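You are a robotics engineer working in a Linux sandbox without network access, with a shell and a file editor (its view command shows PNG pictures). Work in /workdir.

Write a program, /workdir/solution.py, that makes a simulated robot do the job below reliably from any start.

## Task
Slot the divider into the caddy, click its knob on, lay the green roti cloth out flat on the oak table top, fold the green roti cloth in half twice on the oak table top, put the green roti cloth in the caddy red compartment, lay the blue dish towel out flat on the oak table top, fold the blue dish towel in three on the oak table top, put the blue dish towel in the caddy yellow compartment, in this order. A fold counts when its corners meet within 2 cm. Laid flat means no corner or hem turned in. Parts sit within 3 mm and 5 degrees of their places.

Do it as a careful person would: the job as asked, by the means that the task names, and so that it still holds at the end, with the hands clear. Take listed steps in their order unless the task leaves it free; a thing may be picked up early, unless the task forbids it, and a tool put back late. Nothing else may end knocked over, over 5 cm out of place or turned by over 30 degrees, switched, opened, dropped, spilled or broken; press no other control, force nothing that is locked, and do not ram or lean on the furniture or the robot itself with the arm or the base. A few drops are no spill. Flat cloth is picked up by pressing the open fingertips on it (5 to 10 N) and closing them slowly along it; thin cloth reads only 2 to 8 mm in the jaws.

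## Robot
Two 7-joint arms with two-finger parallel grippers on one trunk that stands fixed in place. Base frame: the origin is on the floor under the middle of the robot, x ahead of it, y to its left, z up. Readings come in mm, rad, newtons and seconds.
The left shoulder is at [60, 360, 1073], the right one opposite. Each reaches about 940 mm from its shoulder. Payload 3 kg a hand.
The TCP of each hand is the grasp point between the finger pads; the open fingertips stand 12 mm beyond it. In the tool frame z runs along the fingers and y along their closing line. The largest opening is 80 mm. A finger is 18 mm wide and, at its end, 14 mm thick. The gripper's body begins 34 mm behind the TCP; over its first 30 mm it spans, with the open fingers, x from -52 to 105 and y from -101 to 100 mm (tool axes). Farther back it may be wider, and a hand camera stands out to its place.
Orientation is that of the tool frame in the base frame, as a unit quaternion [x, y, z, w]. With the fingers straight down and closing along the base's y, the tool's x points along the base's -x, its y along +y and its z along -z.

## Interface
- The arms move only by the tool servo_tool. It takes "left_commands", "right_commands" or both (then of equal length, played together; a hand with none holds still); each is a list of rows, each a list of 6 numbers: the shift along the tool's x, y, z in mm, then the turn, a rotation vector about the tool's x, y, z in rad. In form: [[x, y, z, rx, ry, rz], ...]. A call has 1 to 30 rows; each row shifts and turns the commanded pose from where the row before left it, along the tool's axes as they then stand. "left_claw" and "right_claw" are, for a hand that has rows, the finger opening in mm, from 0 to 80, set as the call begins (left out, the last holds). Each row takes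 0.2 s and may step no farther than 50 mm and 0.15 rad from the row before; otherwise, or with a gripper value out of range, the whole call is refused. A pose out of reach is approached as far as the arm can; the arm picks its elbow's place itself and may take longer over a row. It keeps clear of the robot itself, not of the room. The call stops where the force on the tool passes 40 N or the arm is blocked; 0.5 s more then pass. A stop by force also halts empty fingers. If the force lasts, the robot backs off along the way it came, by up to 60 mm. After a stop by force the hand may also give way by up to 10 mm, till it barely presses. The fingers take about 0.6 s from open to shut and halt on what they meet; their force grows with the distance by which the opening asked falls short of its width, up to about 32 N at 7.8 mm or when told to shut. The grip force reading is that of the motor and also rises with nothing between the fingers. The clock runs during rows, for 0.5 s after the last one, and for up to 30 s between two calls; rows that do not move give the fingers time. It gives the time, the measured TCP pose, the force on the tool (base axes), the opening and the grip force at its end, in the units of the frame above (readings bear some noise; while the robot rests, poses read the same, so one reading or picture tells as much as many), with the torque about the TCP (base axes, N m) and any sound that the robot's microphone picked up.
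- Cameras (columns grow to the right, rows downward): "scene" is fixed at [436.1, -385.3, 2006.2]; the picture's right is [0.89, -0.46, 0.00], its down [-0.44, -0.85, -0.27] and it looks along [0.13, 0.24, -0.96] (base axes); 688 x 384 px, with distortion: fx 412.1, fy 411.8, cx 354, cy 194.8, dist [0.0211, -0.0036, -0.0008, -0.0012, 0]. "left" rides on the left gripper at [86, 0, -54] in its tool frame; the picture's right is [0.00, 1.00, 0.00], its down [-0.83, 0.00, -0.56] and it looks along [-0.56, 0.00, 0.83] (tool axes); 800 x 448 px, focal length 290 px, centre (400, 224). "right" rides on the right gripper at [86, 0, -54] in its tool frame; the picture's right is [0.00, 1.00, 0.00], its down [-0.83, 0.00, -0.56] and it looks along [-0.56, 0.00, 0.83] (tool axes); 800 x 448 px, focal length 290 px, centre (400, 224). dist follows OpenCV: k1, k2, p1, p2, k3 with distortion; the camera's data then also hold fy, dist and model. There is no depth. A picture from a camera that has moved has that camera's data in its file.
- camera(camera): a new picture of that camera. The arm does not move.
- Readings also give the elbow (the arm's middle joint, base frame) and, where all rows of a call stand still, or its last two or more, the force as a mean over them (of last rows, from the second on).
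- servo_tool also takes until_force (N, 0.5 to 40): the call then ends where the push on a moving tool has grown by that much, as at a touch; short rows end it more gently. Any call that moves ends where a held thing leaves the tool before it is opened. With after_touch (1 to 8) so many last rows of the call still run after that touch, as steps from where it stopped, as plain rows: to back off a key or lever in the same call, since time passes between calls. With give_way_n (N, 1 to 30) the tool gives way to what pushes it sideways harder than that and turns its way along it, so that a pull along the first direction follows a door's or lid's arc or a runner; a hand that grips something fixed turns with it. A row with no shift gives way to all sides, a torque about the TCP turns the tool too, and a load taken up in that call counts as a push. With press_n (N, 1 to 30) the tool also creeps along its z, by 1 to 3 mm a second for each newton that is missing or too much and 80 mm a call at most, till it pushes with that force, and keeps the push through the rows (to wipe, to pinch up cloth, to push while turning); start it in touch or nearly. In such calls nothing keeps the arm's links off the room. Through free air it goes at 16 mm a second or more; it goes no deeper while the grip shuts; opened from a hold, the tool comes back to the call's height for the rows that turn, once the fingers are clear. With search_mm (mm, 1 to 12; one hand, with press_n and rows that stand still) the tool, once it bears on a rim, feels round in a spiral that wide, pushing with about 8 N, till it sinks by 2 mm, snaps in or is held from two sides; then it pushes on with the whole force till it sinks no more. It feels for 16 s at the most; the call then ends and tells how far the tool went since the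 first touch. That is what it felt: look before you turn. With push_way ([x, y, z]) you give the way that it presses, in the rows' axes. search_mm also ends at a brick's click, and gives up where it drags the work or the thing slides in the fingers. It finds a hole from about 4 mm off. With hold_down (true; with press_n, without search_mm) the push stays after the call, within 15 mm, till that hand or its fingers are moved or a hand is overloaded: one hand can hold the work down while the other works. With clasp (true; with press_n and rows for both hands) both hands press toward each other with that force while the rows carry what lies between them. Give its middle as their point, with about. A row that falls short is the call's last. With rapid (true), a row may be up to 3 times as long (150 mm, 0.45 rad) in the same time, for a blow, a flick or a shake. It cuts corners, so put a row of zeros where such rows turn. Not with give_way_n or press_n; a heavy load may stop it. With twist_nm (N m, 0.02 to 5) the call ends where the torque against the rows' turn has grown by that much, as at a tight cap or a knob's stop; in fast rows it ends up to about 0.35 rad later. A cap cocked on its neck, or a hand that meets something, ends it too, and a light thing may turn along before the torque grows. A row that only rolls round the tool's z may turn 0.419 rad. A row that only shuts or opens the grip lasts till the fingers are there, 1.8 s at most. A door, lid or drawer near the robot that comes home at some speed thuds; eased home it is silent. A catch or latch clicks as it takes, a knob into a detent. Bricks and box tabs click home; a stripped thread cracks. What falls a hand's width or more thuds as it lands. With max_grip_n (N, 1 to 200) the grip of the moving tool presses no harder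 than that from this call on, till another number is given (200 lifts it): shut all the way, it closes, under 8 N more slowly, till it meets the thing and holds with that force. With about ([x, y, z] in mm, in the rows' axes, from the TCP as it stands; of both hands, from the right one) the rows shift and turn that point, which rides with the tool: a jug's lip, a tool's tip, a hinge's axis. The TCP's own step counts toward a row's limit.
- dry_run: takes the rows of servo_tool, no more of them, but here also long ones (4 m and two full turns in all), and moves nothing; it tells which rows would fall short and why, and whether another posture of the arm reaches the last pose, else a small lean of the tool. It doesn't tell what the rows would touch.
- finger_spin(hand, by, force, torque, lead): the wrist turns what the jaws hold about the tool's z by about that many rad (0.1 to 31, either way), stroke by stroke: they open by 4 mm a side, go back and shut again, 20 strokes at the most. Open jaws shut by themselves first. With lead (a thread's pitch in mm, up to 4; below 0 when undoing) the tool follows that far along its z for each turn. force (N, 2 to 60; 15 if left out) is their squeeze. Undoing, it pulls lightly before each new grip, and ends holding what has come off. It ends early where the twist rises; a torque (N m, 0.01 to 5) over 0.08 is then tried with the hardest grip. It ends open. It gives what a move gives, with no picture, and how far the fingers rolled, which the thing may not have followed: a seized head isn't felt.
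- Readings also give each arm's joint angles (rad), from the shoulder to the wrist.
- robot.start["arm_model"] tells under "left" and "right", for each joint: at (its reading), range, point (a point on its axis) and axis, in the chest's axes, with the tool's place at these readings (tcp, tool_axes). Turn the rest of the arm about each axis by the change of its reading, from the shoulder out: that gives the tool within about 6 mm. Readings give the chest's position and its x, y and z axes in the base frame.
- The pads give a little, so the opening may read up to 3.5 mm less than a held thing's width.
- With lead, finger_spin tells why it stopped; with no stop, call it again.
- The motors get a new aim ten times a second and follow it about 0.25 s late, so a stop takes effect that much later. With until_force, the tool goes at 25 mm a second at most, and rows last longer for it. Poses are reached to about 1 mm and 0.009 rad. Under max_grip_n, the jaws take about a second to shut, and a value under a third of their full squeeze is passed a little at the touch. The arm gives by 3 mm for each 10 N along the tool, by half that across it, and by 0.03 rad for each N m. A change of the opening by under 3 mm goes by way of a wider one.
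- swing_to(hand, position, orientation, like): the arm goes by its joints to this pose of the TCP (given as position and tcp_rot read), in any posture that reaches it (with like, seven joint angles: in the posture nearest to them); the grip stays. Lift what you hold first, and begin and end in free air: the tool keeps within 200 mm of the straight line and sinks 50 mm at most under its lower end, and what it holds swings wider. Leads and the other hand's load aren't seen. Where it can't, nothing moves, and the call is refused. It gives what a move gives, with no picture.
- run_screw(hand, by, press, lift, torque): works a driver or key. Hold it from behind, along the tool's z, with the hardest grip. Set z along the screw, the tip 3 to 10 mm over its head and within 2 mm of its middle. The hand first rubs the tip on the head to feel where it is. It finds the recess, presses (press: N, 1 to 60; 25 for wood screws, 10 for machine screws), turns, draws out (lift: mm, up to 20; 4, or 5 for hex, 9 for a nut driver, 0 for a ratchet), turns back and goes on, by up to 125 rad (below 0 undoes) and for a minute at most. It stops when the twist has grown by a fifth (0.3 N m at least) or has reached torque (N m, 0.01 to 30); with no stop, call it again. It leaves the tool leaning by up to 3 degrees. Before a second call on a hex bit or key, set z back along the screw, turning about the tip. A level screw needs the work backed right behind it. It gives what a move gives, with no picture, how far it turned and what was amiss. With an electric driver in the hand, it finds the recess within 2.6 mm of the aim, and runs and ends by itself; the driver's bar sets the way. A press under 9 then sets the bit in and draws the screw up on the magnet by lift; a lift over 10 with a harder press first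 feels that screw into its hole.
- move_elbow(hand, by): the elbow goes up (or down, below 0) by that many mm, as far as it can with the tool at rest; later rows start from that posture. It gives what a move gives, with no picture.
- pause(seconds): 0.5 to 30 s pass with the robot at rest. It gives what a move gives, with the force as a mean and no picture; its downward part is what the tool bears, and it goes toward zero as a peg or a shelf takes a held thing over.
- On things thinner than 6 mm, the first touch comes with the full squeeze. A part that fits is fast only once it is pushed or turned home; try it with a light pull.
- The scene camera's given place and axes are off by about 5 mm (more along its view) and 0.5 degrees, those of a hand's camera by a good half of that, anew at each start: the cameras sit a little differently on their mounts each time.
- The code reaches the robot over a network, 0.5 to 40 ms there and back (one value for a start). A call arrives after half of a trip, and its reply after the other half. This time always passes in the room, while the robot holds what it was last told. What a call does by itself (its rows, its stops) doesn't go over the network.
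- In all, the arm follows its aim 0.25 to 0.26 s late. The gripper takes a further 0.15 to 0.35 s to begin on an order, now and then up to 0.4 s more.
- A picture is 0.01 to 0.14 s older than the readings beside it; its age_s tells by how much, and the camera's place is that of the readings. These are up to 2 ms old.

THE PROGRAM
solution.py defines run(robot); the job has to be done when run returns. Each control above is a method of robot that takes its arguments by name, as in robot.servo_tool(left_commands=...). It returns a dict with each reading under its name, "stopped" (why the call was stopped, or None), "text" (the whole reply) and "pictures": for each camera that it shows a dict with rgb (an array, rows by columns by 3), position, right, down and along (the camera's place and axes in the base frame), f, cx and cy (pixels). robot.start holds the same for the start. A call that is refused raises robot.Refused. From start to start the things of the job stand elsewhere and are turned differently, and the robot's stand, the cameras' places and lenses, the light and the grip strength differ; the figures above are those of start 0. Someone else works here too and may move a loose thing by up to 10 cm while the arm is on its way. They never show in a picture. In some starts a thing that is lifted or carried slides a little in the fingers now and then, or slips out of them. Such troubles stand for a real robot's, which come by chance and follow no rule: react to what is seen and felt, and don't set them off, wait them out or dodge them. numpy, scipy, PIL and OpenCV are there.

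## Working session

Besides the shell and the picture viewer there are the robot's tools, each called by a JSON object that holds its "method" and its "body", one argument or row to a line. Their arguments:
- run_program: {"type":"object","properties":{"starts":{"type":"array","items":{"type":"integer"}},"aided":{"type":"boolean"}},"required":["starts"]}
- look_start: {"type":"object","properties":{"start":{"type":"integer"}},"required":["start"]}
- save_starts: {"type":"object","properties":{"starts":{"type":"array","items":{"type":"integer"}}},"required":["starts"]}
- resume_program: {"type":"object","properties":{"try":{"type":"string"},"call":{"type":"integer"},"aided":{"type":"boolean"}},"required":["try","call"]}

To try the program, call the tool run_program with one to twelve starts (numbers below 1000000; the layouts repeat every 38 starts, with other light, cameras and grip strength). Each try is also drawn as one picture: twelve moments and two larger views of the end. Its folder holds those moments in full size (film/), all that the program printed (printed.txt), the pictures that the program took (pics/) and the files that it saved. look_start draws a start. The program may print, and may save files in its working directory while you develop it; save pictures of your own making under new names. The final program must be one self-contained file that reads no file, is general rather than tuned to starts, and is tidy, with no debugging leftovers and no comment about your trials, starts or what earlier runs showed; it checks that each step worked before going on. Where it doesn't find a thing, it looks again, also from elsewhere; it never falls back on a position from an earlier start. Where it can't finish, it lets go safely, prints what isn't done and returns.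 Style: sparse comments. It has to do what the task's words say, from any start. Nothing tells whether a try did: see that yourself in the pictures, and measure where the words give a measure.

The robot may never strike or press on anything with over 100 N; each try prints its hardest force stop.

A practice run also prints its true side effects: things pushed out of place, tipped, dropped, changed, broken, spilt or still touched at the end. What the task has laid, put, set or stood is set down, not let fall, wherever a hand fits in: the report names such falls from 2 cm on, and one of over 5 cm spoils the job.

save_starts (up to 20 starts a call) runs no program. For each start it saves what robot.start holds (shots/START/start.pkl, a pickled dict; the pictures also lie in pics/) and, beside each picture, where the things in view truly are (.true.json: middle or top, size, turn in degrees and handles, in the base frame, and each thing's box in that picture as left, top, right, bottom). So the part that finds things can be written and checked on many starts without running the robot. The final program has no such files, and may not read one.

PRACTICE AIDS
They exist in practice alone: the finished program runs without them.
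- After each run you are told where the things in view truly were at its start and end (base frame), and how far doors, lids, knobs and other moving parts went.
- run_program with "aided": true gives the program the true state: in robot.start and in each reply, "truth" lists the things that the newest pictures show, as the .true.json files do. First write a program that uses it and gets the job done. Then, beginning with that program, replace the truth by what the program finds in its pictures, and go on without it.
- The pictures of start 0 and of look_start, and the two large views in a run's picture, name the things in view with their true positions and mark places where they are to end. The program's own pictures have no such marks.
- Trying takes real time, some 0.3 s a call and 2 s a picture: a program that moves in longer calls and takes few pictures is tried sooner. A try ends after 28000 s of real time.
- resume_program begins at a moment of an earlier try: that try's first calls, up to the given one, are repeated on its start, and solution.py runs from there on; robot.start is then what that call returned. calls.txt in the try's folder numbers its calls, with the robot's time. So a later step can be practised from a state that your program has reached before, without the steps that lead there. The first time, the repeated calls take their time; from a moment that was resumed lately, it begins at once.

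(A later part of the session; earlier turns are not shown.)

```bash
cd /workdir; cat dev/p1_sheet.py; cat dev/p3_cloth.py
```

```text
class Corner:
    """A tip of a cloth's outline; `square` tells how much it looks like a corner of the weave."""

    def __init__(self, sheet, k):
        n = len(sheet.rim)
        sides = [(k + d * np.arange(8, 30)) % n for d in (-1, 1)]
        self.k, self.point = k, sheet.rim[k]
        self.ways = [d * unit(sheet.along[s].mean(0)) for d, s in zip((-1, 1), sides)]
        angle = math.acos(np.clip(-self.ways[0] @ self.ways[1], -1, 1))
        skew = np.mean([sheet.skew[s].mean() for s in sides])
        blunt = max(0.0, angle - sheet.bend[k])
        self.square = math.exp(-((angle - math.pi / 2) / 0.45) ** 2 - (skew / 0.28) ** 2 - (blunt / 0.4) ** 2)
        self.inward = unit(sheet.rim[(k + 20) % n] + sheet.rim[k - 20] - 2 * self.point)


class Sheet:
    """The outline of a cloth on the table, counterclockwise in steps of 1 mm, with its hems and corners."""

    def __init__(self, view, colour, lo, hi, z):
        self.lo, self.colour = np.array(lo, float), colour
        self.img, seen = view.plan(lo, hi, z + 1)
        L = np.log(self.img.astype(np.float32) + 4)
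        warm, red = blur(L[..., 0] - L[..., 2], 0.8), blur(L[..., 0] - L[..., 1], 0.8)
        oak = seen & (warm > 0.3) & (warm < 0.85) & (red > 0.1) & (red < 0.42)
        warm -= np.median(warm[oak])
        red -= np.median(red[oak])
        dyes = {'green': (red < -0.42) & (warm - red > -0.12), 'blue': (warm < -0.85) & (warm - red < -0.35)}
        dyes = {k: morph(m & seen, cv2.MORPH_OPEN, 1) for k, m in dyes.items()}
        gap = {k: ndimage.distance_transform_edt(~m) if m.any() else np.full(m.shape, 999.0) for k, m in dyes.items()}
        mine, self.other = gap.pop(colour), gap.popitem()[1]
        mask = seen & (warm < -0.2) & (mine < 24) & (mine <= self.other)
        mask = ndimage.binary_fill_holes(morph(morph(mask, cv2.MORPH_CLOSE, 2), cv2.MORPH_OPEN, 2))
        labels, n = ndimage.label(mask)
        self.mask = labels == 1 + np.argmax(np.bincount(labels.ravel())[1:]) if n else mask
        self.area = int(self.mask.sum())
        if self.area < 1500:
            self.area = 0
            return
        self.whole = not (morph(self.mask, cv2.MORPH_DILATE, 3) & ~seen).any()
        self.middle = self.lo + ndimage.center_of_mass(self.mask)[::-1]
        self.ink = blur(red if colour == 'green' else warm, 1.0)
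        self.trace()
        peak = np.abs(self.bend) >= ndimage.maximum_filter1d(np.abs(self.bend), 25, mode='wrap')
        self.kinks = np.flatnonzero(peak & (np.abs(self.bend) > 0.62))
        self.corners = [Corner(self, k) for k in self.kinks if self.bend[k] > 0.85]
        self.hems = self.find_hems()

    def sample(self, img, points):
        return ndimage.map_coordinates(img, np.moveaxis((points - self.lo)[..., ::-1], -1, 0), order=1)

    def trace(self):
        c = max(cv2.findContours(self.mask.astype(np.uint8), cv2.RETR_EXTERNAL, cv2.CHAIN_APPROX_NONE)[0], key=len)[::-1, 0]
        c = ndimage.gaussian_filter1d(c.astype(float), 1.5, axis=0, mode='wrap')
        c = np.vstack([c, c[:1]])
        s = np.r_[0, np.cumsum(np.linalg.norm(np.diff(c, axis=0), axis=1))]
        c = self.rim = self.lo + np.stack([np.interp(np.arange(0, s[-1]), s, c[:, k]) for k in (0, 1)], 1)
        back, ahead = c - np.roll(c, 14, 0), np.roll(c, -14, 0) - c
        self.bend = wrap(np.arctan2(ahead[:, 1], ahead[:, 0]) - np.arctan2(back[:, 1], back[:, 0]))
        t = np.roll(c, -6, 0) - np.roll(c, 6, 0)
        self.along = t / (np.linalg.norm(t, axis=1, keepdims=True) + 1e-9)
        self.inward = np.stack([-self.along[:, 1], self.along[:, 0]], 1)
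        g = cv2.Sobel(self.ink, cv2.CV_32F, 1, 0) + 1j * cv2.Sobel(self.ink, cv2.CV_32F, 0, 1)
        weave = np.abs(g) ** 2 * morph(self.mask, cv2.MORPH_ERODE, 5) * np.exp(4j * np.angle(g))
        re, im = (self.sample(blur(a, 8 if self.colour == 'green' else 12), c + 8 * self.inward) for a in (weave.real, weave.imag))
        self.skew = np.abs(wrap(np.arctan2(im, re) / 4 - np.arctan2(t[:, 1], t[:, 0]), math.pi / 2))
        stripes = g ** 2 * morph(self.mask, cv2.MORPH_ERODE, 5)
        re, im = (self.sample(blur(a, 14), c + 14 * self.inward) for a in (stripes.real, stripes.imag))
        self.lengthwise = np.cos(np.arctan2(im, re) - 2 * np.arctan2(t[:, 1], t[:, 0])) < 0

    def find_hems(self):
        """Stretches of the outline that run with the weave, as first index and length."""
        n = len(self.rim)
        good = ndimage.median_filter(self.skew, 25, mode='wrap') < 0.24
        for c in self.corners:
            for d in (-1, 1):
                if good[(c.k + 14 * d) % n]:
                    good[(c.k + d * np.arange(15)) % n] = True
        good[self.kinks] = False
        first = int(np.argmin(good))
        labels, _ = ndimage.label(np.roll(good, -first))
        return [((s.start + first - 1) % n, s.stop - s.start + 1) for s, in ndimage.find_objects(labels) if s.stop - s.start > 50]

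    def square_at(self, k):
        return max([c.square for c in self.corners if abs(wrap(c.k - k, len(self.rim))) < 8], default=0.0)

    def box(self):
        """The four corners of the least rectangle round the outline, counterclockwise from the near right one."""
        b = cv2.boxPoints(cv2.minAreaRect((self.rim - self.lo).astype(np.float32))) + self.lo
        return np.array(sorted(b, key=lambda p: heading(p - b.mean(0))))

    def quad(self):
        """Corners where the outline's four sides would meet, and by how much each side falls in at most."""
        b = self.box()
        marks = [int(np.argmin(np.linalg.norm(self.rim - p, axis=1))) for p in b]
        sides = [self.rim[(i + np.arange((j - i) % len(self.rim) + 1)) % len(self.rim)] for i, j in zip(marks, np.roll(marks, -1))]
        if min(map(len, sides)) < 30:
            return b, np.full(4, 99.0)
        lines = [cv2.fitLine(np.float32(side[8:-8]), cv2.DIST_L1, 0, 0.01, 0.01).ravel() for side in sides]
        normals = [perp(l[:2]) * np.sign(perp(l[:2]) @ (self.middle - l[2:])) for l in lines]
        if min(abs(perp(normals[k - 1]) @ normals[k]) for k in range(4)) < 0.5:
            return b, np.full(4, 99.0)
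        q = np.array([np.linalg.solve([normals[k - 1], normals[k]], [normals[k - 1] @ lines[k - 1][2:], normals[k] @ lines[k][2:]]) for k in range(4)])
        return q, np.array([((side - l[2:]) @ n).max() for side, l, n in zip(sides, lines, normals)])


SIZE = {'green': (290.0, 290.0), 'blue': (253.0, 382.0)}
PARK = {'left': (vec(500, 440, 980), tool(-0.9)), 'right': (vec(480, -420, 960), tool(0.9))}
INNER, OUTER = 385.0, 785.0


def splay_for(angle, span):
    """How far two hands lean apart so that one arm clears the other."""
    return 0.17 * np.clip((abs(math.cos(angle)) - 0.35) / 0.3, 0, 1) * (span < 310)


class Frame:
    """A place on the table for a cloth: u runs away from the robot, v to the left."""

    def __init__(self, centre, angle):
        self.centre, self.u = np.array(centre, float), way(angle)
        self.v = perp(self.u)

    def point(self, along, across):
        return self.centre + along * self.u + across * self.v


class Linen:
    def __init__(self, arms, table, z):
        self.arms, self.table, self.z = arms, np.array(table, float), z
        self.edge = self.table[0] - 340
        self.border = self.table[1] - 10
        self.trail = vec(0, 0)
        self.last = {}

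    def over(self, xy, height):
        return at(xy, self.z + TIP + height)

    def rise(self):
        a = self.arms
        return {h: (at(p, max(self.z + 125, p[2])), R) for h, (p, R) in a.aim.items()}

    def recover(self):
        """Set down whatever is held, and bring both arms back to their plain posture."""
        a = self.arms
        held = [h for h in HANDS if 0.6 < a.width(h) < 15]
        if held:
            drop = min(a.aim[h][0][2] for h in held) - self.z - 90
            a.play(a.route([a.shifted(held, -UP * max(drop, 0))], 30))
        a.hold(HANDS, 2, claw=80)
        a.play(a.route([self.rise()]))
        for h in HANDS:
            a.untwist(h, *PARK[h])

    def survey(self, colour, height=430):
        a = self.arms
        xy = self.last[colour]
        for higher in (0, 40, 80):
            R = tool(0, -0.35)
            p = at(xy - vec(15, 0), self.z + height + higher) - R @ CAMERA_AT
            while a.spare('left', p, R) < 10:
                p[:2] += 10 * unit(vec(560, 300) - p[:2])
            a.move(self.rise(), {'left': (p, R), 'right': PARK['right']}, claw=80)
            view = a.look('left')
            s = Sheet(view, colour, self.table + vec(-338, -135), self.table + vec(338, 545), self.z)
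            s.dump = (view.__dict__, colour, self.table)  #dbg
            if s.area and s.whole:
                break
            xy = s.middle if s.area else self.table + vec(-100, 250)
        if not s.area:
            raise Trouble('the %s cloth is not in sight' % colour)
        self.last[colour] = s.middle
        return s

    def press(self, grips, opening, newtons=7):
        a = self.arms
        over = lambda height: {h: (self.over(p, height), R) for h, (p, R) in grips.items()}
        a.move(over(110), over(40), over(15), over(5), claw=opening)
        for _ in range(3):
            a.hold(grips, 4, press_n=newtons)
            if all(a.force(h)[2] > 0.55 * newtons for h in grips):
                break
        say(a, 'press')  #dbg

    def pinch(self, grips, opening, least=0.6):
        a = self.arms
        self.press(grips, opening)
        for _ in range(2):
            if a.hold(grips, 5, claw=0, press_n=7):
                break
        say(a, 'pinch')  #dbg
        log('widths', opening, [a.width(h) for h in grips])  #dbg
        if all(least < a.width(h) < 26 for h in grips):
            return True
        print('EMPTY', [a.width(h) for h in grips], end=' ')  #dbg
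        a.hold(grips, 3, claw=opening, press_n=3)
        return False

    def clears_caddy(self, p, R):
        body = [self.over(p, 0) + R @ vec(x, y, -34) for x in (-52, 105) for y in (-100, 100)]
        return all(q[2] > self.z + 56 or q[1] > self.table[1] - 128 or q[0] > self.table[0] + 60 for q in body)

    def usable(self, h, p, R):
        a = self.arms
        q = self.over(p, 0)
        return a.spare(h, q, R) > 2 and a.radius(h, q) > 340 and abs(a.roll(h, q, R)) < 2.75 and p[0] > self.edge + 8 and self.clears_caddy(p, R)

    def grip(self, h, p, yaw, splay=0.0):
        """A pose for a pinch at p, leaning about the closing line if reach or the caddy call for it."""
        for lean in (splay, 0, -0.15, 0.15, -0.3, -0.45):
            if self.usable(h, p, tool(yaw, lean)):
                return p, tool(yaw, lean)

    def pair(self, points, ways):
        """Share two grips out between the hands; each camera looks along its way."""
        for hands in (HANDS, HANDS[::-1]):
            splay = splay_for(heading(points[1] - points[0]), norm(points[1] - points[0]))
            grips = {h: self.grip(h, p, heading(d), splay) for h, p, d in zip(hands, points, ways)}
            if all(grips.values()):
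                gap = grips['left'][0] - grips['right'][0]
                if gap[1] > -40 and norm(gap) > 122 + 60 * abs(unit(gap)[0]) ** 2:
                    return grips

    def options(self, s, fresh):
        n, (short, long) = len(s.rim), SIZE[s.colour]
        edge = lambda k: s.rim[k % n] + 14 * s.inward[k % n]
        sides = lambda k, m: (long, short) if s.lengthwise[(k + np.arange(m)) % n].mean() > 0.5 else (short, long)
        for k0, m in s.hems:
            i, j = (k0 + 17) % n, (k0 + m - 17) % n
            grips = self.pair([edge(i), edge(j)], [s.along[(i + 5) % n], -s.along[j - 5]])
            if grips:
                body, (full, hang) = perp(unit(s.rim[j] - s.rim[i])), sides(k0, m)
                share = min(m / full, 1.0)
                score = 230 + 370 * share + 150 * share * (s.square_at(k0) + s.square_at(k0 + m)) - 50 * body @ self.trail
                yield score, grips, body, hang, 'hem'
        for c in s.corners:
            for d in s.corners:
                u, gap = unit(d.point - c.point), norm(d.point - c.point)
                if c.square * d.square > 0.07 and c.ways[1] @ u > 0.8 and d.ways[0] @ u < -0.8:
                    full, hang = sides(c.k, (d.k - c.k) % n)
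                    grips = -60 < gap - full < 15 and self.pair([edge(c.k + 17), edge(d.k - 17)], [c.ways[1], d.ways[0]])
                    if grips:
                        yield 330 + 500 * math.sqrt(c.square * d.square) - 50 * perp(u) @ self.trail, grips, perp(u), hang, 'pair'
        if fresh:
            return
        for k0, m in s.hems:
            for end, d in ((k0, 1), (k0 + m, -1)):
                k = (end + d * min(m - 14, 110)) % n
                for c in s.corners:
                    p, q = edge(k), c.point + 22 * c.inward
                    reach = norm(c.point - s.rim[end % n])
                    grips = norm(q - p) > 200 and self.pair([p, q], [s.along[k] * np.sign(s.along[k] @ (q - p)), c.inward])
                    if grips:
                        body = perp(unit(q - p)) * np.sign(perp(q - p) @ s.inward[k])
                        yield 170 * s.square_at(end) + 100 * c.square + min(m, 124) + 0.5 * reach, grips, body, 0.45 * (short + long), 'skew'

    def place(self, length, width):
        """Where a cloth of this size lies best within reach of both hands."""
        def room(f):
            gaps = [f.point(-length / 2, -width / 2)[0] - self.edge - 5]
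            for h in HANDS:
                for end in (-1, 1):
                    r = self.arms.radius(h, f.point(end * (length / 2 - 10), SIDE[h] * (width / 2 - 18)))
                    gaps += [r - INNER, OUTER - r]
            return min(gaps + [25]) - 20 * abs(heading(f.u) + 0.1) - abs(f.centre[0] - 590) / 50
        return max((Frame((x, self.border + (width * math.cos(t) + length * math.sin(t)) / 2), -t)
                    for x in range(500, 720, 10) for t in np.arange(0, 0.6, 0.05)), key=room)

    def duo(self, centre, angle, span, height, tilt=0.0):
        """Both hands on a line, the left one toward angle, their fingers tilted about it."""
        turned = lambda h: turn(at(way(angle), 0), tilt) @ tool(angle + math.pi * (h == 'left'), splay_for(angle, span))
        return {h: self.arms.stretched(h, self.over(centre + SIDE[h] * span / 2 * way(angle), height), turned(h), 0.3) for h in HANDS}

    def abreast(self, f, along, span, height, tilt=0.0):
        return self.duo(f.point(along, 0), heading(f.v), span, height, tilt)

    def within(self, f, along, span, height):
        a = self.arms
        while any(a.spare(h, p, R) < 5 or a.radius(h, p) < INNER - 25 - height / 5 for h, (p, R) in self.abreast(f, along, span, height).items()) and abs(along) > 5:
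            along -= 5 * np.sign(along)
        return along

    def spread(self, grips, body, length):
        """Lift by two grips, pull taut and lay down dragging, the same side up."""
        a = self.arms
        gap = grips['left'][0] - grips['right'][0]
        span, hang = norm(gap) - 10, length - 30
        ahead = -1 if perp(gap) @ body < 0 else 1
        f = self.place(length, max(span + 50, 257))
        top = hang + 45
        middle = self.within(f, -ahead * 60, span + 150, top)
        a.move(a.shifted(HANDS, UP * 100), self.abreast(f, middle, span, top), step=40)
        a.feel(self.abreast(f, middle, span + 150, top), 2.5)
        was, span = span, norm(a.pose('left')[0] - a.pose('right')[0]) - 5
        print('%+d' % ahead, round(was), round(span), end=' ')  #dbg
        f = self.place(length, max(span + 40, 257))
        end = self.within(f, ahead * (length / 2 - 32), span, 0)
        start = self.within(f, end - ahead * (hang + 100), span, top)
        log('frame', f.centre, heading(f.u) * 57.3, start, end)  #dbg
        a.move(self.abreast(f, start, span, top))
        a.move(*[self.abreast(f, start + ahead * d, span, top) for d in (110, 0, 110, 0, 0, 0, 0, 0)], step=140, rapid=True)
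        slope = min(abs(end - start), hang + 50) - 15
        a.move(self.abreast(f, start, span, hang + 10), self.abreast(f, start + ahead * slope, span, 38, -0.2 * ahead), self.abreast(f, end, span, 25, -0.5 * ahead), step=36)
        say(a, 'laid')  #dbg
        a.hold(HANDS, 2, claw=56)
        self.trail = -ahead * f.u
        return f.centre

    def trawl(self, s, start, end):
        """Lift by one corner and lay down dragging, that corner first."""
        a = self.arms
        ahead = heading(end - start)
        tips = s.corners + [Corner(s, k) for k in range(0, len(s.rim), 30) if s.bend[k] > 0.2]
        for c in sorted(tips, key=lambda c: -c.square - norm(c.point - s.middle) / 150 - (c in s.corners)):
            yaw = heading(-c.inward)
            spots = ((c.point, yaw), (start, ahead), (end, ahead))
            flips = sorted((0, math.pi), key=lambda flip: max(abs(a.roll('left', at(q, 0), tool(y + flip))) for q, y in spots))
            grip = self.grip('left', c.point + 22 * c.inward, yaw + flips[0])
            if grip:
                break
        else:
            raise Trouble('the %s cloth is out of reach' % s.colour)
        draw(s, 'one', [grip[0]])  #dbg
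        print('one', end=' ')  #dbg
        if not self.pinch({'left': grip}, 42):
            return False
        hang = math.hypot(*SIZE[s.colour]) - 40
        pose = lambda xy, height: {'left': a.stretched('left', self.over(xy, height), tool(ahead + flips[0]), 0.35 if height < 100 else 0.6)}
        a.move(pose((2 * grip[0] + s.middle) / 3, 200), pose(start, hang + 40), step=40)
        a.hold(['left'], 2)
        a.move(pose(start, hang), pose(end + 30 * unit(start - end), 22), pose(end, 10), step=40)
        say(a, 'laid')  #dbg
        a.hold(['left'], 2, claw=50)
        self.trail = vec(0, 0)
        self.last[s.colour] = (start + end) / 2
        return True

    def trawl_across(self, s):
        x = max(self.edge + 130, 470)
        return self.trawl(s, vec(x, self.table[1] - 70), vec(x, self.table[1] + (320 if s.colour == 'green' else 380)))

    def reaches(self, grips):
        return self.arms.can(*[{h: (self.over(p, height), R) for h, (p, R) in grips.items()} for height in (110, 0)])

    def is_flat(self, s):
        q, dents = s.quad()
        sides = np.linalg.norm(q - np.roll(q, -1, 0), axis=1)
        print('|', s.area // 1000, end=' ')  #dbg
        if s.area > 0.8 * np.prod(SIZE[s.colour]): print(*np.int32(sides), 'd%d' % dents.max(), end=' ')  #dbg
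        log('survey', s.colour, s.area, sides, dents, s.hems, [(int(c.k), round(c.square, 2)) for c in s.corners])  #dbg
        return dents.max() < 9 and (np.sort(sides) > np.repeat(SIZE[s.colour], 2) - 9).all()

    def flatten(self, colour, tries, fresh):
        last, kind = 0, None
        for k in range(tries + 1):
            try:
                s = self.survey(colour)
                if self.is_flat(s) or k == tries:
                    draw(s, 'end')  #dbg
                    return s
                stale, last = kind if s.area < min(1.06 * last, 0.75 * np.prod(SIZE[colour])) else None, s.area
                options = sorted(self.options(s, fresh and k == 0), key=lambda o: -o[0] + 200 * (o[4] == stale))
                options = [o for o in options if o[0] > 650 or k or not fresh]
                best = next((o for o in options[:5] if self.reaches(o[1])), None)
                if best is None:
                    self.trawl_across(s)
                    continue
                _, grips, body, length, kind = best
                print(kind, end=' ')  #dbg
                draw(s, kind, [p for p, R in grips.values()])  #dbg
                if self.pinch(grips, 40):
                    self.last[colour] = self.spread(grips, body, length)
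            except Trouble as e:
                print('TROUBLE', e, end=' ')  #dbg
                self.recover()
        return s

    def plan(self, ends, stops):
        """A pinch at two points and the way from there through stops(centre, angle), if the arms can make it."""
        for left, right in sorted((ends, ends[::-1]), key=lambda e: abs(wrap(heading(e[0] - e[1]) - 1.4))):
            centre, angle, span = (left + right) / 2, wrap(heading(left - right) - 1.5) + 1.5, norm(left - right)
            if not -0.45 < angle < 3.4:
                continue
            now = centre, angle, 0.0, 0.0
            poses = [self.duo(centre, angle, span, 0)]
            for stop in stops(centre, angle):
                n = int(abs(stop[1] - now[1]) / 0.13) + 1
                for t in np.arange(1, n + 1) / n:
                    c, ang, height, tilt = (x + (y - x) * t for x, y in zip(now, stop))
                    poses.append(self.duo(c, ang, span, height, tilt))
                now = stop
            if self.arms.can(self.duo(centre, angle, span, 110), *poses):
                return {h: (p[:2], R) for h, (p, R) in poses[0].items()}, poses[1:]

    def drape(self, ends, stops, opening, least):
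        a = self.arms
        plan = self.plan(ends, stops)
        if not plan:
            print('NOPLAN', end=' ')  #dbg
            return False
        grips, poses = plan
        if not any(self.pinch(grips, wider, least) for wider in (opening, opening + 8)):
            return False
        print([a.width(h) for h in grips], end=' ')  #dbg
        for h in HANDS: dump(a, h, 'P' + h[0])  #dbg
        a.move(*poses, step=26)
        dump(a, 'right', 'laid')  #dbg
        a.hold(HANDS, 3, claw=66)
        return True


def crease(q, side, share, inset):
    """Two points on the line that cuts this side of a quadrangle, and the opposite one, at that share."""
    q = np.roll(q, -side, 0)
    a, b = q[0] + share * (q[1] - q[0]), q[3] + share * (q[2] - q[3])
    inset = min(inset, (norm(b - a) - 116) / 2)
    return [a + inset * unit(b - a), b - inset * unit(b - a)]
```

```bash
cd /workdir; cat dev/x11.py; cat dev/p1_solid.py; cat dev/lg.sh dev/t_lib.py dev/seq.py dev/crop.py dev/mos.py
```

```text
def measure(L, colour, tag, height=330):
    s = L.survey(colour, height=height)
    q, dents = s.quad()
    sides = np.linalg.norm(q - np.roll(q, -1, 0), axis=1)
    print(tag, *np.int32(sides), 'd%d' % dents.max(), end=' ')
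    draw(s, tag)
    return q, sides, dents.max()


def lay(end, ahead, angle, hang, tilt=0.0, low=12):
    start = end - ahead * (hang + 35)
    return [(start, angle, hang + 30, 0), (start, angle, hang + 8, 0), (start + ahead * hang, angle, low + 12, tilt / 2), (end, angle, low, tilt)]


TESTS = {'E1a': (1, 44, 12, 0), 'E1b': (1, 60, 20, 0), 'E3': (3, 50, 14, 0), 'E2': (0, 50, 14, 0), 'C': (0.5, 50, 24, 0), 'K': (2.5, 50, 24, 0), 'E1t': (1, 50, 14, 0.8), 'O': (1, 48, 73, 0), 'E3t': (3, 50, 14, 0.8)}


def solo(L, q, name):
    a = L.arms
    side, opening, inset, ctilt = TESTS[name]
    p = q[int(side + 0.5) % 4] if side % 1 else (q[side] + q[(side + 1) % 4]) / 2
    inward = unit(q.mean(0) - p)
    length = 2 * norm(q.mean(0) - p)
    g = p + inset * inward
    yaw = min((heading(perp(inward)), heading(-perp(inward))), key=lambda y: abs(a.roll('right', at(g, 0), tool(y))))
    a.move(L.rise(), {'left': (vec(500, 520, 980), tool(-0.9))})
    if not any(L.pinch({'right': (g, tool(yaw))}, o, 3.0) for o in (opening, opening + 10)):
        return
    print(a.width('right'), end=' ')
    dump(a, 'right', name + 'pinch')
    pose = lambda xy, z, tilt=0.0: {'right': a.stretched('right', L.over(xy, z), tool(yaw, tilt, heading(-inward)))}
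    by = np.clip(vec(570, L.border + 80) - q.mean(0), -50, 50)
    if name == 'O':
        a.move(pose(g, 110), pose(g + by, 110), step=22)
        dump(a, 'right', name + 'hang')
        a.move(pose(g + by, 10), step=16)
        a.hold(['right'], 4, press_n=4)
        a.hold(['right'], 5, press_n=4, claw=opening)
    else:
        hang = length - inset - opening / 2
        end = g + by + 10 * inward
        start = end + inward * (hang + 15)
        a.move(pose(g + inward * hang * 0.3, hang * 0.6, ctilt), pose(g + inward * hang * 0.6, hang + 70, ctilt), pose(start, hang + 70, ctilt), step=24)
        a.hold(['right'], 3)
        dump(a, 'right', name + 'hang')
        a.move(pose(start, hang + 8, ctilt), pose(end + 15 * inward, 34, min(ctilt, 0.4)), pose(end, 24, 0.4), step=20)
        dump(a, 'right', name + 'laid')
        a.hold(['right'], 3, claw=60)
    L.last['green'] = q.mean(0) + by


def green_cycle(L, s, names):
    q = s.quad()[0]
    goal = vec(590, L.border + 50)
    if not L.drape(crease(q, 0, 0.5, 18), lambda c, ang: [(c, ang, 150, 0)] + lay(goal, vec(0, -1), 0.05, 120), 50, 0.6):
        return
    L.last['green'] = goal + vec(0, 50)
    q, sides, dent = measure(L, 'green', 'half', 370)
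    ahead = unit(q[1] + q[2] - q[0] - q[3])
    if not L.drape(crease(q, 0, 0.5, 17), lambda c, ang: [(c, ang, 147, 0)] + lay(c + 45 * ahead, ahead, ang, 117), 56, 2.9):
        return
    L.last['green'] = q.mean(0)
    q, sides, dent = measure(L, 'green', 'quarter', 280)
    for name in names:
        if dent > 16 or sides.max() > 175 or sides.min() < 125:
            break
        solo(L, q, name)
        q, sides, dent = measure(L, 'green', name, 280)


def blue_cycle(L, s, modes):
    a = L.arms
    q = s.quad()[0]
    side = 0 if norm(q[1] - q[0]) > norm(q[2] - q[1]) else 1
    hem = (q[side] + q[side - 1]) / 2
    def arc(c, ang):
        ahead, r = unit(hem - c), norm(hem - c) / 2 - 12.5
        return [(c + ahead * r * (1 - math.cos(t)), ang, (r + 6) * math.sin(t) ** 0.9 + 14 * t / math.pi, 0) for t in np.linspace(0, math.pi, 11)[1:-1]] + [(hem - 50 * ahead, ang, 14, 0)]
    def arc(c, ang):
        ahead, r = unit(hem - c), norm(hem - c) / 2 - 25
        return [(c + ahead * r * (1 - math.cos(t)), ang, (r + 12) * math.sin(t) ** 0.9, 0) for t in np.linspace(0, math.pi, 11)[1:-1]] + [(c + ahead * 2 * r, ang, 14, 0)]
    if not L.drape(crease(q, side, 2 / 3, 18), arc, 50, 0.6):
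        return
    body = unit(q.mean(0) - hem)
    L.last['blue'] = hem + 85 * body
    q, sides, dent = measure(L, 'blue', 'thirds', 360)
    for opening, inset, tilt, edge in modes:
        if dent > 25:
            break
        i = 0 if sides[0] < sides[1] else 1
        out = body * edge
        w = (sides[i] + sides[i + 2]) / 2
        share = 1 - inset / w if (q[i + 1] - q[i]) @ out > 0 else inset / w
        by = np.clip(vec(590, L.border + 110) - q.mean(0), -90, 90)
        hang = w - inset - opening / 2
        sign = lambda ang: -1 if perp(way(ang)) @ out < 0 else 1
        if L.drape(crease(q, i, share, 20), lambda c, ang: [(c - out * 30, ang, 55, 0), (c - out * 50, ang, hang + 70, 0), (c + by - out * (hang + 35), ang, hang + 70, 0)] + lay(c + by, out, ang, hang, tilt * sign(ang), 24), opening, 2.9):
            L.last['blue'] = q.mean(0) + by
        q, sides, dent = measure(L, 'blue', 'move%d_%d_%d' % (opening, tilt * 10, edge), 360)


def run(robot):
    t0 = time.time()
    a = Arms(robot)
    T = {t['name']: t for t in robot.start['truth']}
    tc = np.array(T['oak table top']['top'][:2])
    L = Linen(a, tc, 730.0)
    L.last = {'green': tc + vec(-190, 370), 'blue': tc + vec(80, 280)}
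    sid = start_id(robot)
    colour = 'blue' if sid in (15, 20, 22, 36) else 'green'
    try:
        if colour == 'green':
            L.trawl_across(L.survey('green'))
            L.trawl(L.survey('blue'), vec(430, tc[1] + 460), vec(830, tc[1] + 460))
        else:
            s = L.survey('green')
            L.pinch({'left': (s.middle, tool(0))}, 70)
            a.move(a.shifted(['left'], UP * 250), {'left': (vec(800, tc[1] + 490, 1000), tool(0))}, {'left': (vec(830, tc[1] + 500, 800), tool(0))})
            a.hold(['left'], 2, claw=80)
    except Trouble as e:
        print('TROUBLE', e)
        L.recover()
    greens = {0: ('E1a E3 O', 'K E1b E2'), 2: ('E1b E1t C', 'E3t O E1a'), 3: ('E3 E1a K', 'E1t E2 C'), 4: ('E1t O E2', 'C E3 E1b'), 5: ('O E1b E3t', 'E1a C K'), 8: ('E2 E3t E1a', 'E1b K O'), 30: ('C E2 E1t', 'O E1t E3'), 6: ('K C E1b', 'E3 E1a E3t')}
    blues = {15: ((50, 14, 0.4, 1), (50, 14, 0, 1), (50, 14, 0.4, -1)), 20: ((60, 20, 0.4, 1), (50, 14, 0.4, -1), (60, 20, 0, 1)), 22: ((50, 14, 0, 1), (60, 20, 0.4, -1), (44, 12, 0.4, 1)), 36: ((44, 12, 0.4, 1), (60, 20, 0.4, 1), (50, 14, 0, -1))}
    for cycle in range(2):
        if a.read['clock'] > 330:
            break
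        s = L.flatten(colour, 7, colour == 'blue' and cycle == 0)
        print()
        if s.area > 0.9 * np.prod(SIZE[colour]):
            try:
                green_cycle(L, s, greens[sid][cycle].split()) if colour == 'green' else blue_cycle(L, s, blues[sid][::1 - 2 * cycle])
            except Trouble as e:
                print('TROUBLE', e)
                L.recover()
        print()
    print('real', round(time.time() - t0))


HALF, RIM, WALL, FLOOR, SLOT = vec(155, 190), 48.7, 8.0, 5.5, 8.0
BOARD = vec(146, 4, 25)
ON_PEG = FLOOR + 2 * BOARD[2] + 12.5
TABLE = vec(350, 560)


def cuboid(half):
    return np.array([[x, y, z] for x in (-1, 1) for y in (-1, 1) for z in (-1, 1)]) * half


def lathe(*profile):
    return np.array([at(r * way(a), z) for r, z in profile for a in np.arange(0, 6.28, math.pi / 16)])


def nudged(pose, shift, twist):
    return pose[0] + shift, Rot.from_rotvec(twist).as_matrix() @ pose[1]


def carried(pose, local):
    return pose[0] + pose[1] @ local[0], pose[1] @ local[1]


def inverse(pose):
    return -pose[1].T @ pose[0], pose[1].T


class Caddy:
    """The caddy's white lines: both edges of its rim and of the strip under the slot."""
    channel, pitch = 2, 6.0

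    def edges(self, view, pose):
        for inset, dark in ((0, 3), (WALL, -3)):
            for out in (vec(1, 0), vec(0, 1), vec(-1, 0), vec(0, -1)):
                middle, half = out * (HALF - inset), perp(out) * (HALF - 14)
                yield at(middle - half, RIM), at(middle + half, RIM), at(middle + dark * out, RIM)
        for side in (-1, 1):
            yield vec(-130, SLOT + 5 * side, FLOOR), vec(130, SLOT + 5 * side, FLOOR), vec(0, SLOT + 8 * side, FLOOR)


class Solid:
    """A thing made of convex pieces, known by its dark silhouette in one colour channel."""

    def __init__(self, channel, pitch, *pieces):
        self.channel, self.pitch, self.pieces = channel, pitch, pieces

    def edges(self, view, pose):
        image = lambda P: view.project(pose[0] + P @ pose[1].T).astype(np.float32)
        for piece in self.pieces:
            hull = piece[cv2.convexHull(image(piece), returnPoints=False).ravel()]
            others = [cv2.convexHull(image(other)) for other in self.pieces if other is not piece]
            for a, b in zip(hull, np.roll(hull, -1, 0)):
                if all(cv2.pointPolygonTest(other, image((a + b) / 2).tolist(), True) < -1 for other in others):
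                    yield a, b, piece.mean(0)


CADDY = Caddy()
DIVIDER_ON_OAK, DIVIDER = Solid(1, 4.0, cuboid(BOARD)), Solid(0, 4.0, cuboid(BOARD))
KNOB = Solid(0, 2.0, lathe((9, -12.5), (9, 2)), lathe((12, 1.5), (12.8, 3), (12.8, 10.5), (11.5, 12.5)))


def match(view, shape, pose, reach):
    """Points on a shape's edges, their normals in the picture and where the picture brightens along them."""
    spots = []
    for a, b, dark in shape.edges(view, pose):
        n = math.ceil(norm(b - a) / shape.pitch)
        spots += [(a + (b - a) * t, a + (b - a) * t + unit(b - a), dark) for t in (np.arange(n) + 0.5) / n]
    spots = np.array(spots).reshape(-1, 3, 3)
    uv, on, dark = np.moveaxis(view.project(pose[0] + spots @ pose[1].T), 1, 0)
    normal = (on - uv)[:, ::-1] * vec(-1, 1)
    normal *= np.sign(((uv - dark) * normal).sum(1, keepdims=True)) / (np.linalg.norm(normal, axis=1, keepdims=True) + 1e-9)
    t = np.arange(-reach - 1, reach + 1.01, 0.25)
    img = blur(view.rgb[..., shape.channel], 0.7)
    profile = ndimage.map_coordinates(img, np.moveaxis((uv[:, None] + t[:, None] * normal[:, None])[..., ::-1], -1, 0), order=1, mode='nearest')
    slope = ndimage.gaussian_filter1d(profile, 2, axis=1, order=1, mode='nearest') * 4
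    k = 4 + np.argmax((slope * np.exp(-0.5 * (t / reach) ** 2))[:, 4:-4], 1)
    near = k[:, None] + np.arange(-4, 5)
    weight = np.take_along_axis(slope, near, 1)
    weight = np.maximum(weight - 0.6 * weight.max(1, keepdims=True), 0) + 1e-9
    rows, seen = np.arange(len(k)), view.clear(uv)
    found = seen & (slope[rows, k] > 1.5 + 0.025 * profile[rows, k])
    offset = (weight * t[near]).sum(1) / weight.sum(1)
    return spots[found, 0], normal[found], (uv + offset[:, None] * normal)[found], seen.sum()


def align(views, shape, place, spread, reaches=(10, 6, 4, 2.5)):
    """Vary place(x) till the shape's edges lie on the pictures'; gives the pose and the share of them that do."""
    x = np.zeros(len(spread))
    for reach in reaches:
        pose = place(x)
        marks = [match(view, shape, pose, reach) for view in views]

        def misfit(x):
            p, R = place(x)
            return np.concatenate([((view.project(p + P @ R.T) - uv) * normal).sum(1) for view, (P, normal, uv, _) in zip(views, marks)] + [0.5 * x / spread])
        x = optimize.least_squares(misfit, x, loss='cauchy', f_scale=reach / 6, x_scale=spread, max_nfev=15).x
    hits = (np.abs(misfit(x)[:-len(x)]) < 1.2).sum()
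    return place(x), hits / max(20, sum(m[3] for m in marks))


def standing(views, shape, pose, **options):
    """Fit a thing that stands on the table."""
    return align(views, shape, lambda x: nudged(pose, at(x, 0), UP * x[2]), vec(20, 20, 0.1), **options)


def edgewise(views, shape, pose, normal, spread, **options):
    """Fit a thing that can only slide and turn in the plane with this normal."""
    level = unit(np.cross(normal, UP))
    return align(views, shape, lambda x: nudged(pose, x[0] * level + x[1] * np.cross(level, normal), x[2] * normal), spread, **options)


def tints(img):
    """The logarithms of red over blue, of red over green and of green itself."""
    L = np.log(img.astype(np.float32) + 4)
    return blur(L[..., 0] - L[..., 2], 0.8), blur(L[..., 0] - L[..., 1], 0.8), blur(L[..., 1], 0.8)


def against_oak(img, seen):
    warm, red, light = tints(img)
    oak = seen & (warm > 0.3) & (warm < 0.85) & (red > 0.1) & (red < 0.42)
    if oak.sum() < 200:
        raise Trouble('the table is not in sight')
    return [a - np.median(a[oak]) for a in (warm, red, light)]


def patches(mask):
    """The cells of each patch as column and row, the largest patch first."""
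    labels, _ = ndimage.label(mask)
    cells = [np.argwhere(labels[box] == k + 1)[:, ::-1] + (box[1].start, box[0].start) for k, box in enumerate(ndimage.find_objects(labels))]
    return sorted(cells, key=len, reverse=True)


def spot_caddy(view, z):
    lo = vec(150, -800)
    img, seen = view.plan(lo, (1000, 300), z + FLOOR, 2)
    warm, red, _ = against_oak(img, seen)
    liners = [patches(morph(seen & m, cv2.MORPH_OPEN, 6)) for m in ((red > 0.45) & (warm - red < 0.05), (warm - red > 0.4) & (red < 0.25))]
    if not all(p and len(p[0]) > 2500 for p in liners):
        return None
    reds, yellows = (lo + 2.0 * p[0] for p in liners)
    centre, _, slant = cv2.minAreaRect(np.vstack([reds, yellows]).astype(np.float32))
    yaw = heading(yellows.mean(0) - reds.mean(0)) - math.pi / 2
    yaw += wrap(math.radians(slant) - yaw, math.pi / 2)
    white = blur(view.plan(lo, (1000, 300), z + RIM, 2)[0][..., 2], 1)
    ridges = white - blur(white, 4)
    line = np.array([a + (b - a) * t for a, b, _ in CADDY.edges(view, None) if a[2] == RIM for t in np.linspace(0, 1, 30)])
    shifts = np.array([(x, y) for x in range(-40, 41, 2) for y in range(-40, 41, 2)]) + centre
    best = []
    for angle in yaw + np.linspace(-0.06, 0.06, 7):
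        cells = (shifts[:, None] + (line @ turn(UP, angle).T)[:, :2] - lo) / 2
        score = ndimage.map_coordinates(ridges, np.moveaxis(cells[..., ::-1], -1, 0), order=1).sum(1)
        best.append((score.max(), angle, *shifts[score.argmax()]))
    _, yaw, x, y = max(best)
    return vec(x, y, z), turn(UP, yaw)


def spot_divider(view, caddy):
    lo, z = vec(250, -700), caddy[0][2] + FLOOR + BOARD[2]
    img, seen = view.plan(lo, (1150, 400), z, 1.5)
    warm, red, light = against_oak(img, seen)
    brown = seen & (red > 0.06) & (red - 0.25 * light > 0.2) & (light < -0.15)
    shade = view.hit(view.project(caddy[0] + (cuboid(at(HALF, RIM / 2)) + UP * RIM / 2) @ caddy[1].T), z)
    brown = cv2.fillConvexPoly(brown.astype(np.uint8), cv2.convexHull(np.int32((shade[:, :2] - lo) / 1.5)), 0)
    for cells in patches(morph(morph(brown, cv2.MORPH_OPEN, 1), cv2.MORPH_CLOSE, 5))[:4]:
        centre, size, slant = cv2.minAreaRect((lo + 1.5 * cells).astype(np.float32))
        if 150 < max(size) < 420 and min(size) < 130:
            yield at(centre, z), turn(UP, math.radians(slant) + math.pi / 2 * (size[1] > size[0]))


def spot_knob(view, caddy):
    lo, z = vec(250, -700), caddy[0][2]
    img, seen = view.plan(lo, (1150, 450), z + 14, 1.5)
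    warm, red, light = against_oak(img, seen)
    black = seen & ((light < -0.35) & (warm < -0.15) | (light < -1.2) & (red < 0.08)) & (warm > -1.0) & (red > -0.36)
    ring = np.array([24 * way(a) for a in np.arange(0, 6.28, 0.2)])
    for cells in patches(morph(black, cv2.MORPH_OPEN, 3)):
        around = ndimage.map_coordinates(warm, (cells.mean(0) + ring)[:, ::-1].T, order=0, cval=-1)
        if 100 < len(cells) < 900 and np.ptp(cells, axis=0).max() < 42 and (around > -0.25).mean() > 0.6:
            yield at(lo + 1.5 * cells.mean(0), z + 12.5), np.eye(3)


def spot_table(views, caddy):
    """The middle of the table: where a rectangle of its size covers the most oak."""
    lo, votes = vec(100, -800), 0
    for view in views:
        img, seen = view.plan(lo, (1250, 750), TOP, 2)
        warm, red, _ = against_oak(img, seen)
        votes = votes + seen * (1.0 * ((abs(warm) < 0.2) & (abs(red) < 0.12)) - ((warm < -0.28) & (warm > -0.9) & (red > -0.4)))
    (x0, y0), (x1, y1) = (np.int32((caddy[0][:2] + side * (HALF + 60) - lo) / 2).clip(0) for side in (-1, 1))
    votes[y0:y1, x0:x1] = votes[y0:y1, x0:x1].clip(0)
    cover = cv2.boxFilter(votes, -1, (int(TABLE[0]), int(TABLE[1])), borderType=cv2.BORDER_CONSTANT)
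    return lo + 2.0 * np.array(np.unravel_index(cover.argmax(), cover.shape))[::-1]
#!/bin/bash
sed 's/stopped in row/ST/; s/ (right hand): the force on the tool changed by as much as was asked; the commanded pose now lies on the row.s line, as far along as the tool got//' runs/$1/log.txt | grep -v "^look" | sed "s/('l', [^)]*) //" | cut -c1-${2:-200}
import json,pickle,glob,sys,time
for f in ('p0_core','p1_solid'): exec(open(f'/workdir/dev/{f}.py').read())
np.set_printoptions(precision=2,suppress=True,linewidth=160)
def load(path,width=80,mount=None):
    j=json.load(open(path[:-4]+'.json')); j['rgb']=cv2.imread(path)[:,:,::-1].copy()
    return View(j,None,width,np.zeros(6) if mount is None else mount)
def overlay(v,items,out=None,sc=1,box=None):
    im=cv2.resize(v.rgb[:,:,::-1],None,fx=sc,fy=sc,interpolation=cv2.INTER_CUBIC)
    for shape,pose in items:
        for a,b,_ in shape.edges(v,pose):
            uv=(v.project(pose[0]+np.array([a,b])@pose[1].T)+0.5)*sc-0.5
            if abs(uv).max()<9000: cv2.line(im,tuple(np.int32(uv[0]*16)),tuple(np.int32(uv[1]*16)),(0,255,0),1,cv2.LINE_AA,4)
    if box is not None:
        c=np.int32(v.project(items[0][1][0])*sc); im=cv2.copyMakeBorder(im,box,box,box,box,0)[c[1]:c[1]+2*box,c[0]:c[0]+2*box]
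    if out: cv2.imwrite(out,im)
    return im
def yawd(R): return math.degrees(math.atan2(R[1,0],R[0,0]))
def looks(run):
    """All views of a run, in order, as the program had them."""
    pk=sorted(glob.glob(f'/workdir/runs/{run}/k*.pkl')); pics=sorted(p for p in glob.glob(f'/workdir/runs/{run}/pics/*.png') if '/000_' not in p)
    out=[]
    for k,p in zip(pk,pics):
        v=View.__new__(View); v.__dict__=pickle.load(open(k,'rb')); v.path=p; v.hand=k[:-4].split('_')[-1]; assert v.hand in p
        v.rgb=cv2.imread(p)[:,:,::-1].copy(); out.append(v)
    return out
import sys, glob, cv2, numpy as np
# seq.py out scale rundirs... : one row of survey drawings per run
out, sc = sys.argv[1], float(sys.argv[2]); rows=[]; MAXC=int(1900//(680*sc))
for d in sys.argv[3:]:
    ims=[]
    for f in sorted(glob.glob(d+'/s[0-9]*.png')):
        im=cv2.imread(f)[130:]
        im=cv2.resize(im,None,fx=sc,fy=sc,interpolation=cv2.INTER_AREA)
        cv2.putText(im,d.split('start')[-1]+' '+f.split('/')[-1][1:-4],(3,12),0,0.45,(0,255,255),1); ims.append(im)
    for k in range(0,len(ims),MAXC): rows.append(np.hstack(ims[k:k+MAXC]))
W=max(r.shape[1] for r in rows)
cv2.imwrite(out,np.vstack([cv2.copyMakeBorder(r,0,2,0,W-r.shape[1],0) for r in rows]))
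import sys, glob, cv2, numpy as np, pickle, os
# crop.py out size scale cols glob... : survey drawings cropped round the cloth (yellow outline)
out, size, sc, cols = sys.argv[1], int(sys.argv[2]), float(sys.argv[3]), int(sys.argv[4]); ims=[]
for g in sys.argv[5:]:
  for f in sorted(glob.glob(g)):
    im=cv2.imread(f); m=((im[...,0]==0)&(im[...,1]==255)&(im[...,2]==255))|((im[...,0]==0)&(im[...,1]==0)&(im[...,2]==255))
    ys,xs=np.nonzero(m); c=((xs.min()+xs.max())/2,(ys.min()+ys.max())/2) if len(xs) else (340,400)
    im=cv2.getRectSubPix(im,(size,size),c); im=cv2.resize(im,None,fx=sc,fy=sc,interpolation=cv2.INTER_AREA if sc<1 else cv2.INTER_CUBIC)
    cv2.putText(im,f.split('start')[-1].replace('/',' ')[:-4],(3,12),0,0.45,(0,255,255),1); ims.append(im)
while len(ims)%cols: ims.append(ims[0]*0)
cv2.imwrite(out,np.vstack([np.hstack(ims[k:k+cols]) for k in range(0,len(ims),cols)]))
import sys, cv2, numpy as np
# usage: mos.py out cols scale files...
out, cols, sc = sys.argv[1], int(sys.argv[2]), float(sys.argv[3])
ims=[]
for f in sys.argv[4:]:
    crop=None
    if '@' in f: f,c=f.split('@'); crop=list(map(int,c.split(',')))
    import glob; f=sorted(glob.glob(f))[0]
    im=cv2.imread(f)
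    if crop: im=im[crop[1]:crop[3],crop[0]:crop[2]]
    im=cv2.resize(im,None,fx=sc,fy=sc,interpolation=cv2.INTER_AREA if sc<1 else cv2.INTER_CUBIC)
    cv2.putText(im,f.split('/')[-1][:-4],(3,12),0,0.4,(0,255,255),1)
    ims.append(im)
H=max(i.shape[0] for i in ims);W=max(i.shape[1] for i in ims)
ims=[cv2.copyMakeBorder(i,0,H-i.shape[0],0,W-i.shape[1],0) for i in ims]
while len(ims)%cols: ims.append(ims[0]*0)
cv2.imwrite(out,np.vstack([np.hstack(ims[k:k+cols]) for k in range(0,len(ims),cols)]))
```

```bash
cd /workdir; for s in 42 67 9 64; do echo == $s; dev/lg.sh 017_start$s 220 | cut -c1-200 | (if [ $s = 64 ]; then grep -v true | tail -42; else cat; fi); done; ls runs/017_start42/pics; python dev/mos.py view/a.png 2 0.8 'runs/017_start42/pics/00[1-9]_right.png' 'runs/017_start67/pics/00[1-9]_right.png' 'runs/017_start9/pics/00[1-9]_right.png' 'runs/017_start60/pics/00[1-9]_right.png'
```

```text
== 42
find caddy 49.6 [474.3, -328.6, 730.0]
find caddy 62.3 [475.4, -328.7, 730.0]
find caddy 61.3 [476.0, -327.8, 730.0]
find caddy 65.0 [475.2, -328.6, 730.0]
== 67
find caddy 47.9 [630.0, -331.4, 730.0]
find caddy 42.6 [629.6, -329.9, 730.0]
find caddy 49.2 [631.3, -328.7, 730.0]
find caddy 42.2 [629.2, -330.7, 730.0]
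== 9
find caddy 45.6 [583.9, -280.1, 730.0]
find caddy 50.6 [584.6, -278.8, 730.0]
find caddy 50.8 [584.3, -281.9, 730.0]
find caddy 47.8 [584.4, -278.9, 730.0]
== 64
sighted (100, [545.0, 28.9, 742.2])
sighted (94, [680.6, -259.4, 760.2])
close [6807.9, -2599.6, 7602.2] 86.1
   mine near [680.8, -260.0, 760.2] 112.2
close [6809.1, -2600.1, 7602.2] 78.3
   mine near [680.9, -260.0, 760.2] 112.2
gripped t 21.5 [] ('r', [680.7, -259.8, 775.3], [0.2, 0.0, 0.0], 7.8)
lifted t 22.6 [] ('r', [679.9, -261.4, 803.1], [0.4, 0.2, -0.9], 7.8)
refit [4300.2, -3780.5, 7297.2] -0.2 67.8
in hand [-5.5, 0.0, 169.6] moved [-8.0, 0.0, 18.7] [0.0, -0.8, -0.0] 73.3
   mine held [432.5, -370.6, 821.2] 0.3
dipped t 35.1 [] ('r', [428.6, -369.6, 813.4], [-0.4, 0.2, -0.9], 7.8)
level t 39.1 [] ('r', [430.6, -370.4, 806.2], [-0.6, 0.2, -0.5], 7.8)
refit [4301.4, -3777.3, 7297.2] -0.1 72.9
in hand [-6.4, 0.0, 153.2] moved [-0.9, 0.0, -16.3] [0.0, -1.8, 0.0] 84.7
   mine held [431.1, -370.4, 790.9] -0.1
ends [-12.0, -13.1]
ended t 41.6 ["ST 7"] ('r', [430.1, -369.6, 775.3], [-0.6, 0.5, 0.1], 7.8)
down t 41.6 ["ST 7"] ('r', [430.1, -369.6, 775.3], [-0.6, 0.5, 0.1], 7.8)
refit [4301.4, -3777.4, 7297.2] 0.2 82.2
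sits [0.0, 0.0, -0.7] -0.1 59.1
   mine seated [430.2, -369.7, 760.1] -0.0
close [5440.9, 296.2, 7422.2] 82.4
   mine near [544.1, 29.6, 742.2] 2.7
close [5423.7, 310.5, 7422.2] 82.7
   mine near [542.4, 31.1, 742.2] 0.8
gripped t 55.7 [] ('r', [541.8, 32.0, 752.8], [-0.3, -0.6, 0.0], 0.1)
sighted (93, [499.2, 78.2, 742.2])
close [4985.0, 789.8, 7422.2] 81.2
   mine near [498.5, 79.0, 742.2] 6.9
close [4979.2, 785.3, 7422.2] 81.8
   mine near [497.9, 78.5, 742.2] 5.9
gripped t 69.2 [] ('r', [498.3, 78.0, 751.6], [-1.0, 0.0, 0.5], 24.2)
lifted t 70.3 [] ('r', [498.8, 79.0, 780.5], [-0.4, 1.3, -0.8], 24.2)
refit [4302.1, -3780.0, 7297.2] 0.4 81.1
in hand [-8.1, -0.0, 102.3] moved [-7.1, -0.0, 8.4] [0.0, -3.0, 0.0] 52.3
   mine held [431.3, -367.5, 827.5] 0.1
ended t 78.9 ['heard: snap', "ST 4"] ('r', [429.2, -369.1, 808.2], [-0.8, -2.2, -0.6], 24.2)
push t 78.9 ['heard: snap', "ST 4"] ('r', [429.2, -369.1, 808.2], [-0.8, -2.2, -0.6], 24.2)
refit [4303.1, -3780.4, 7297.2] 0.5 81.6
sits [0.0, 0.0, -8.1] 5.8 86.7
   mine seated [430.2, -369.7, 796.9] -0.0
000_left.json
000_left.png
000_right.json
000_right.png
000_scene.json
000_scene.png
002_right.json
002_right.png
004_right.json
004_right.png
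007_right.json
007_right.png
009_right.json
009_right.png
```

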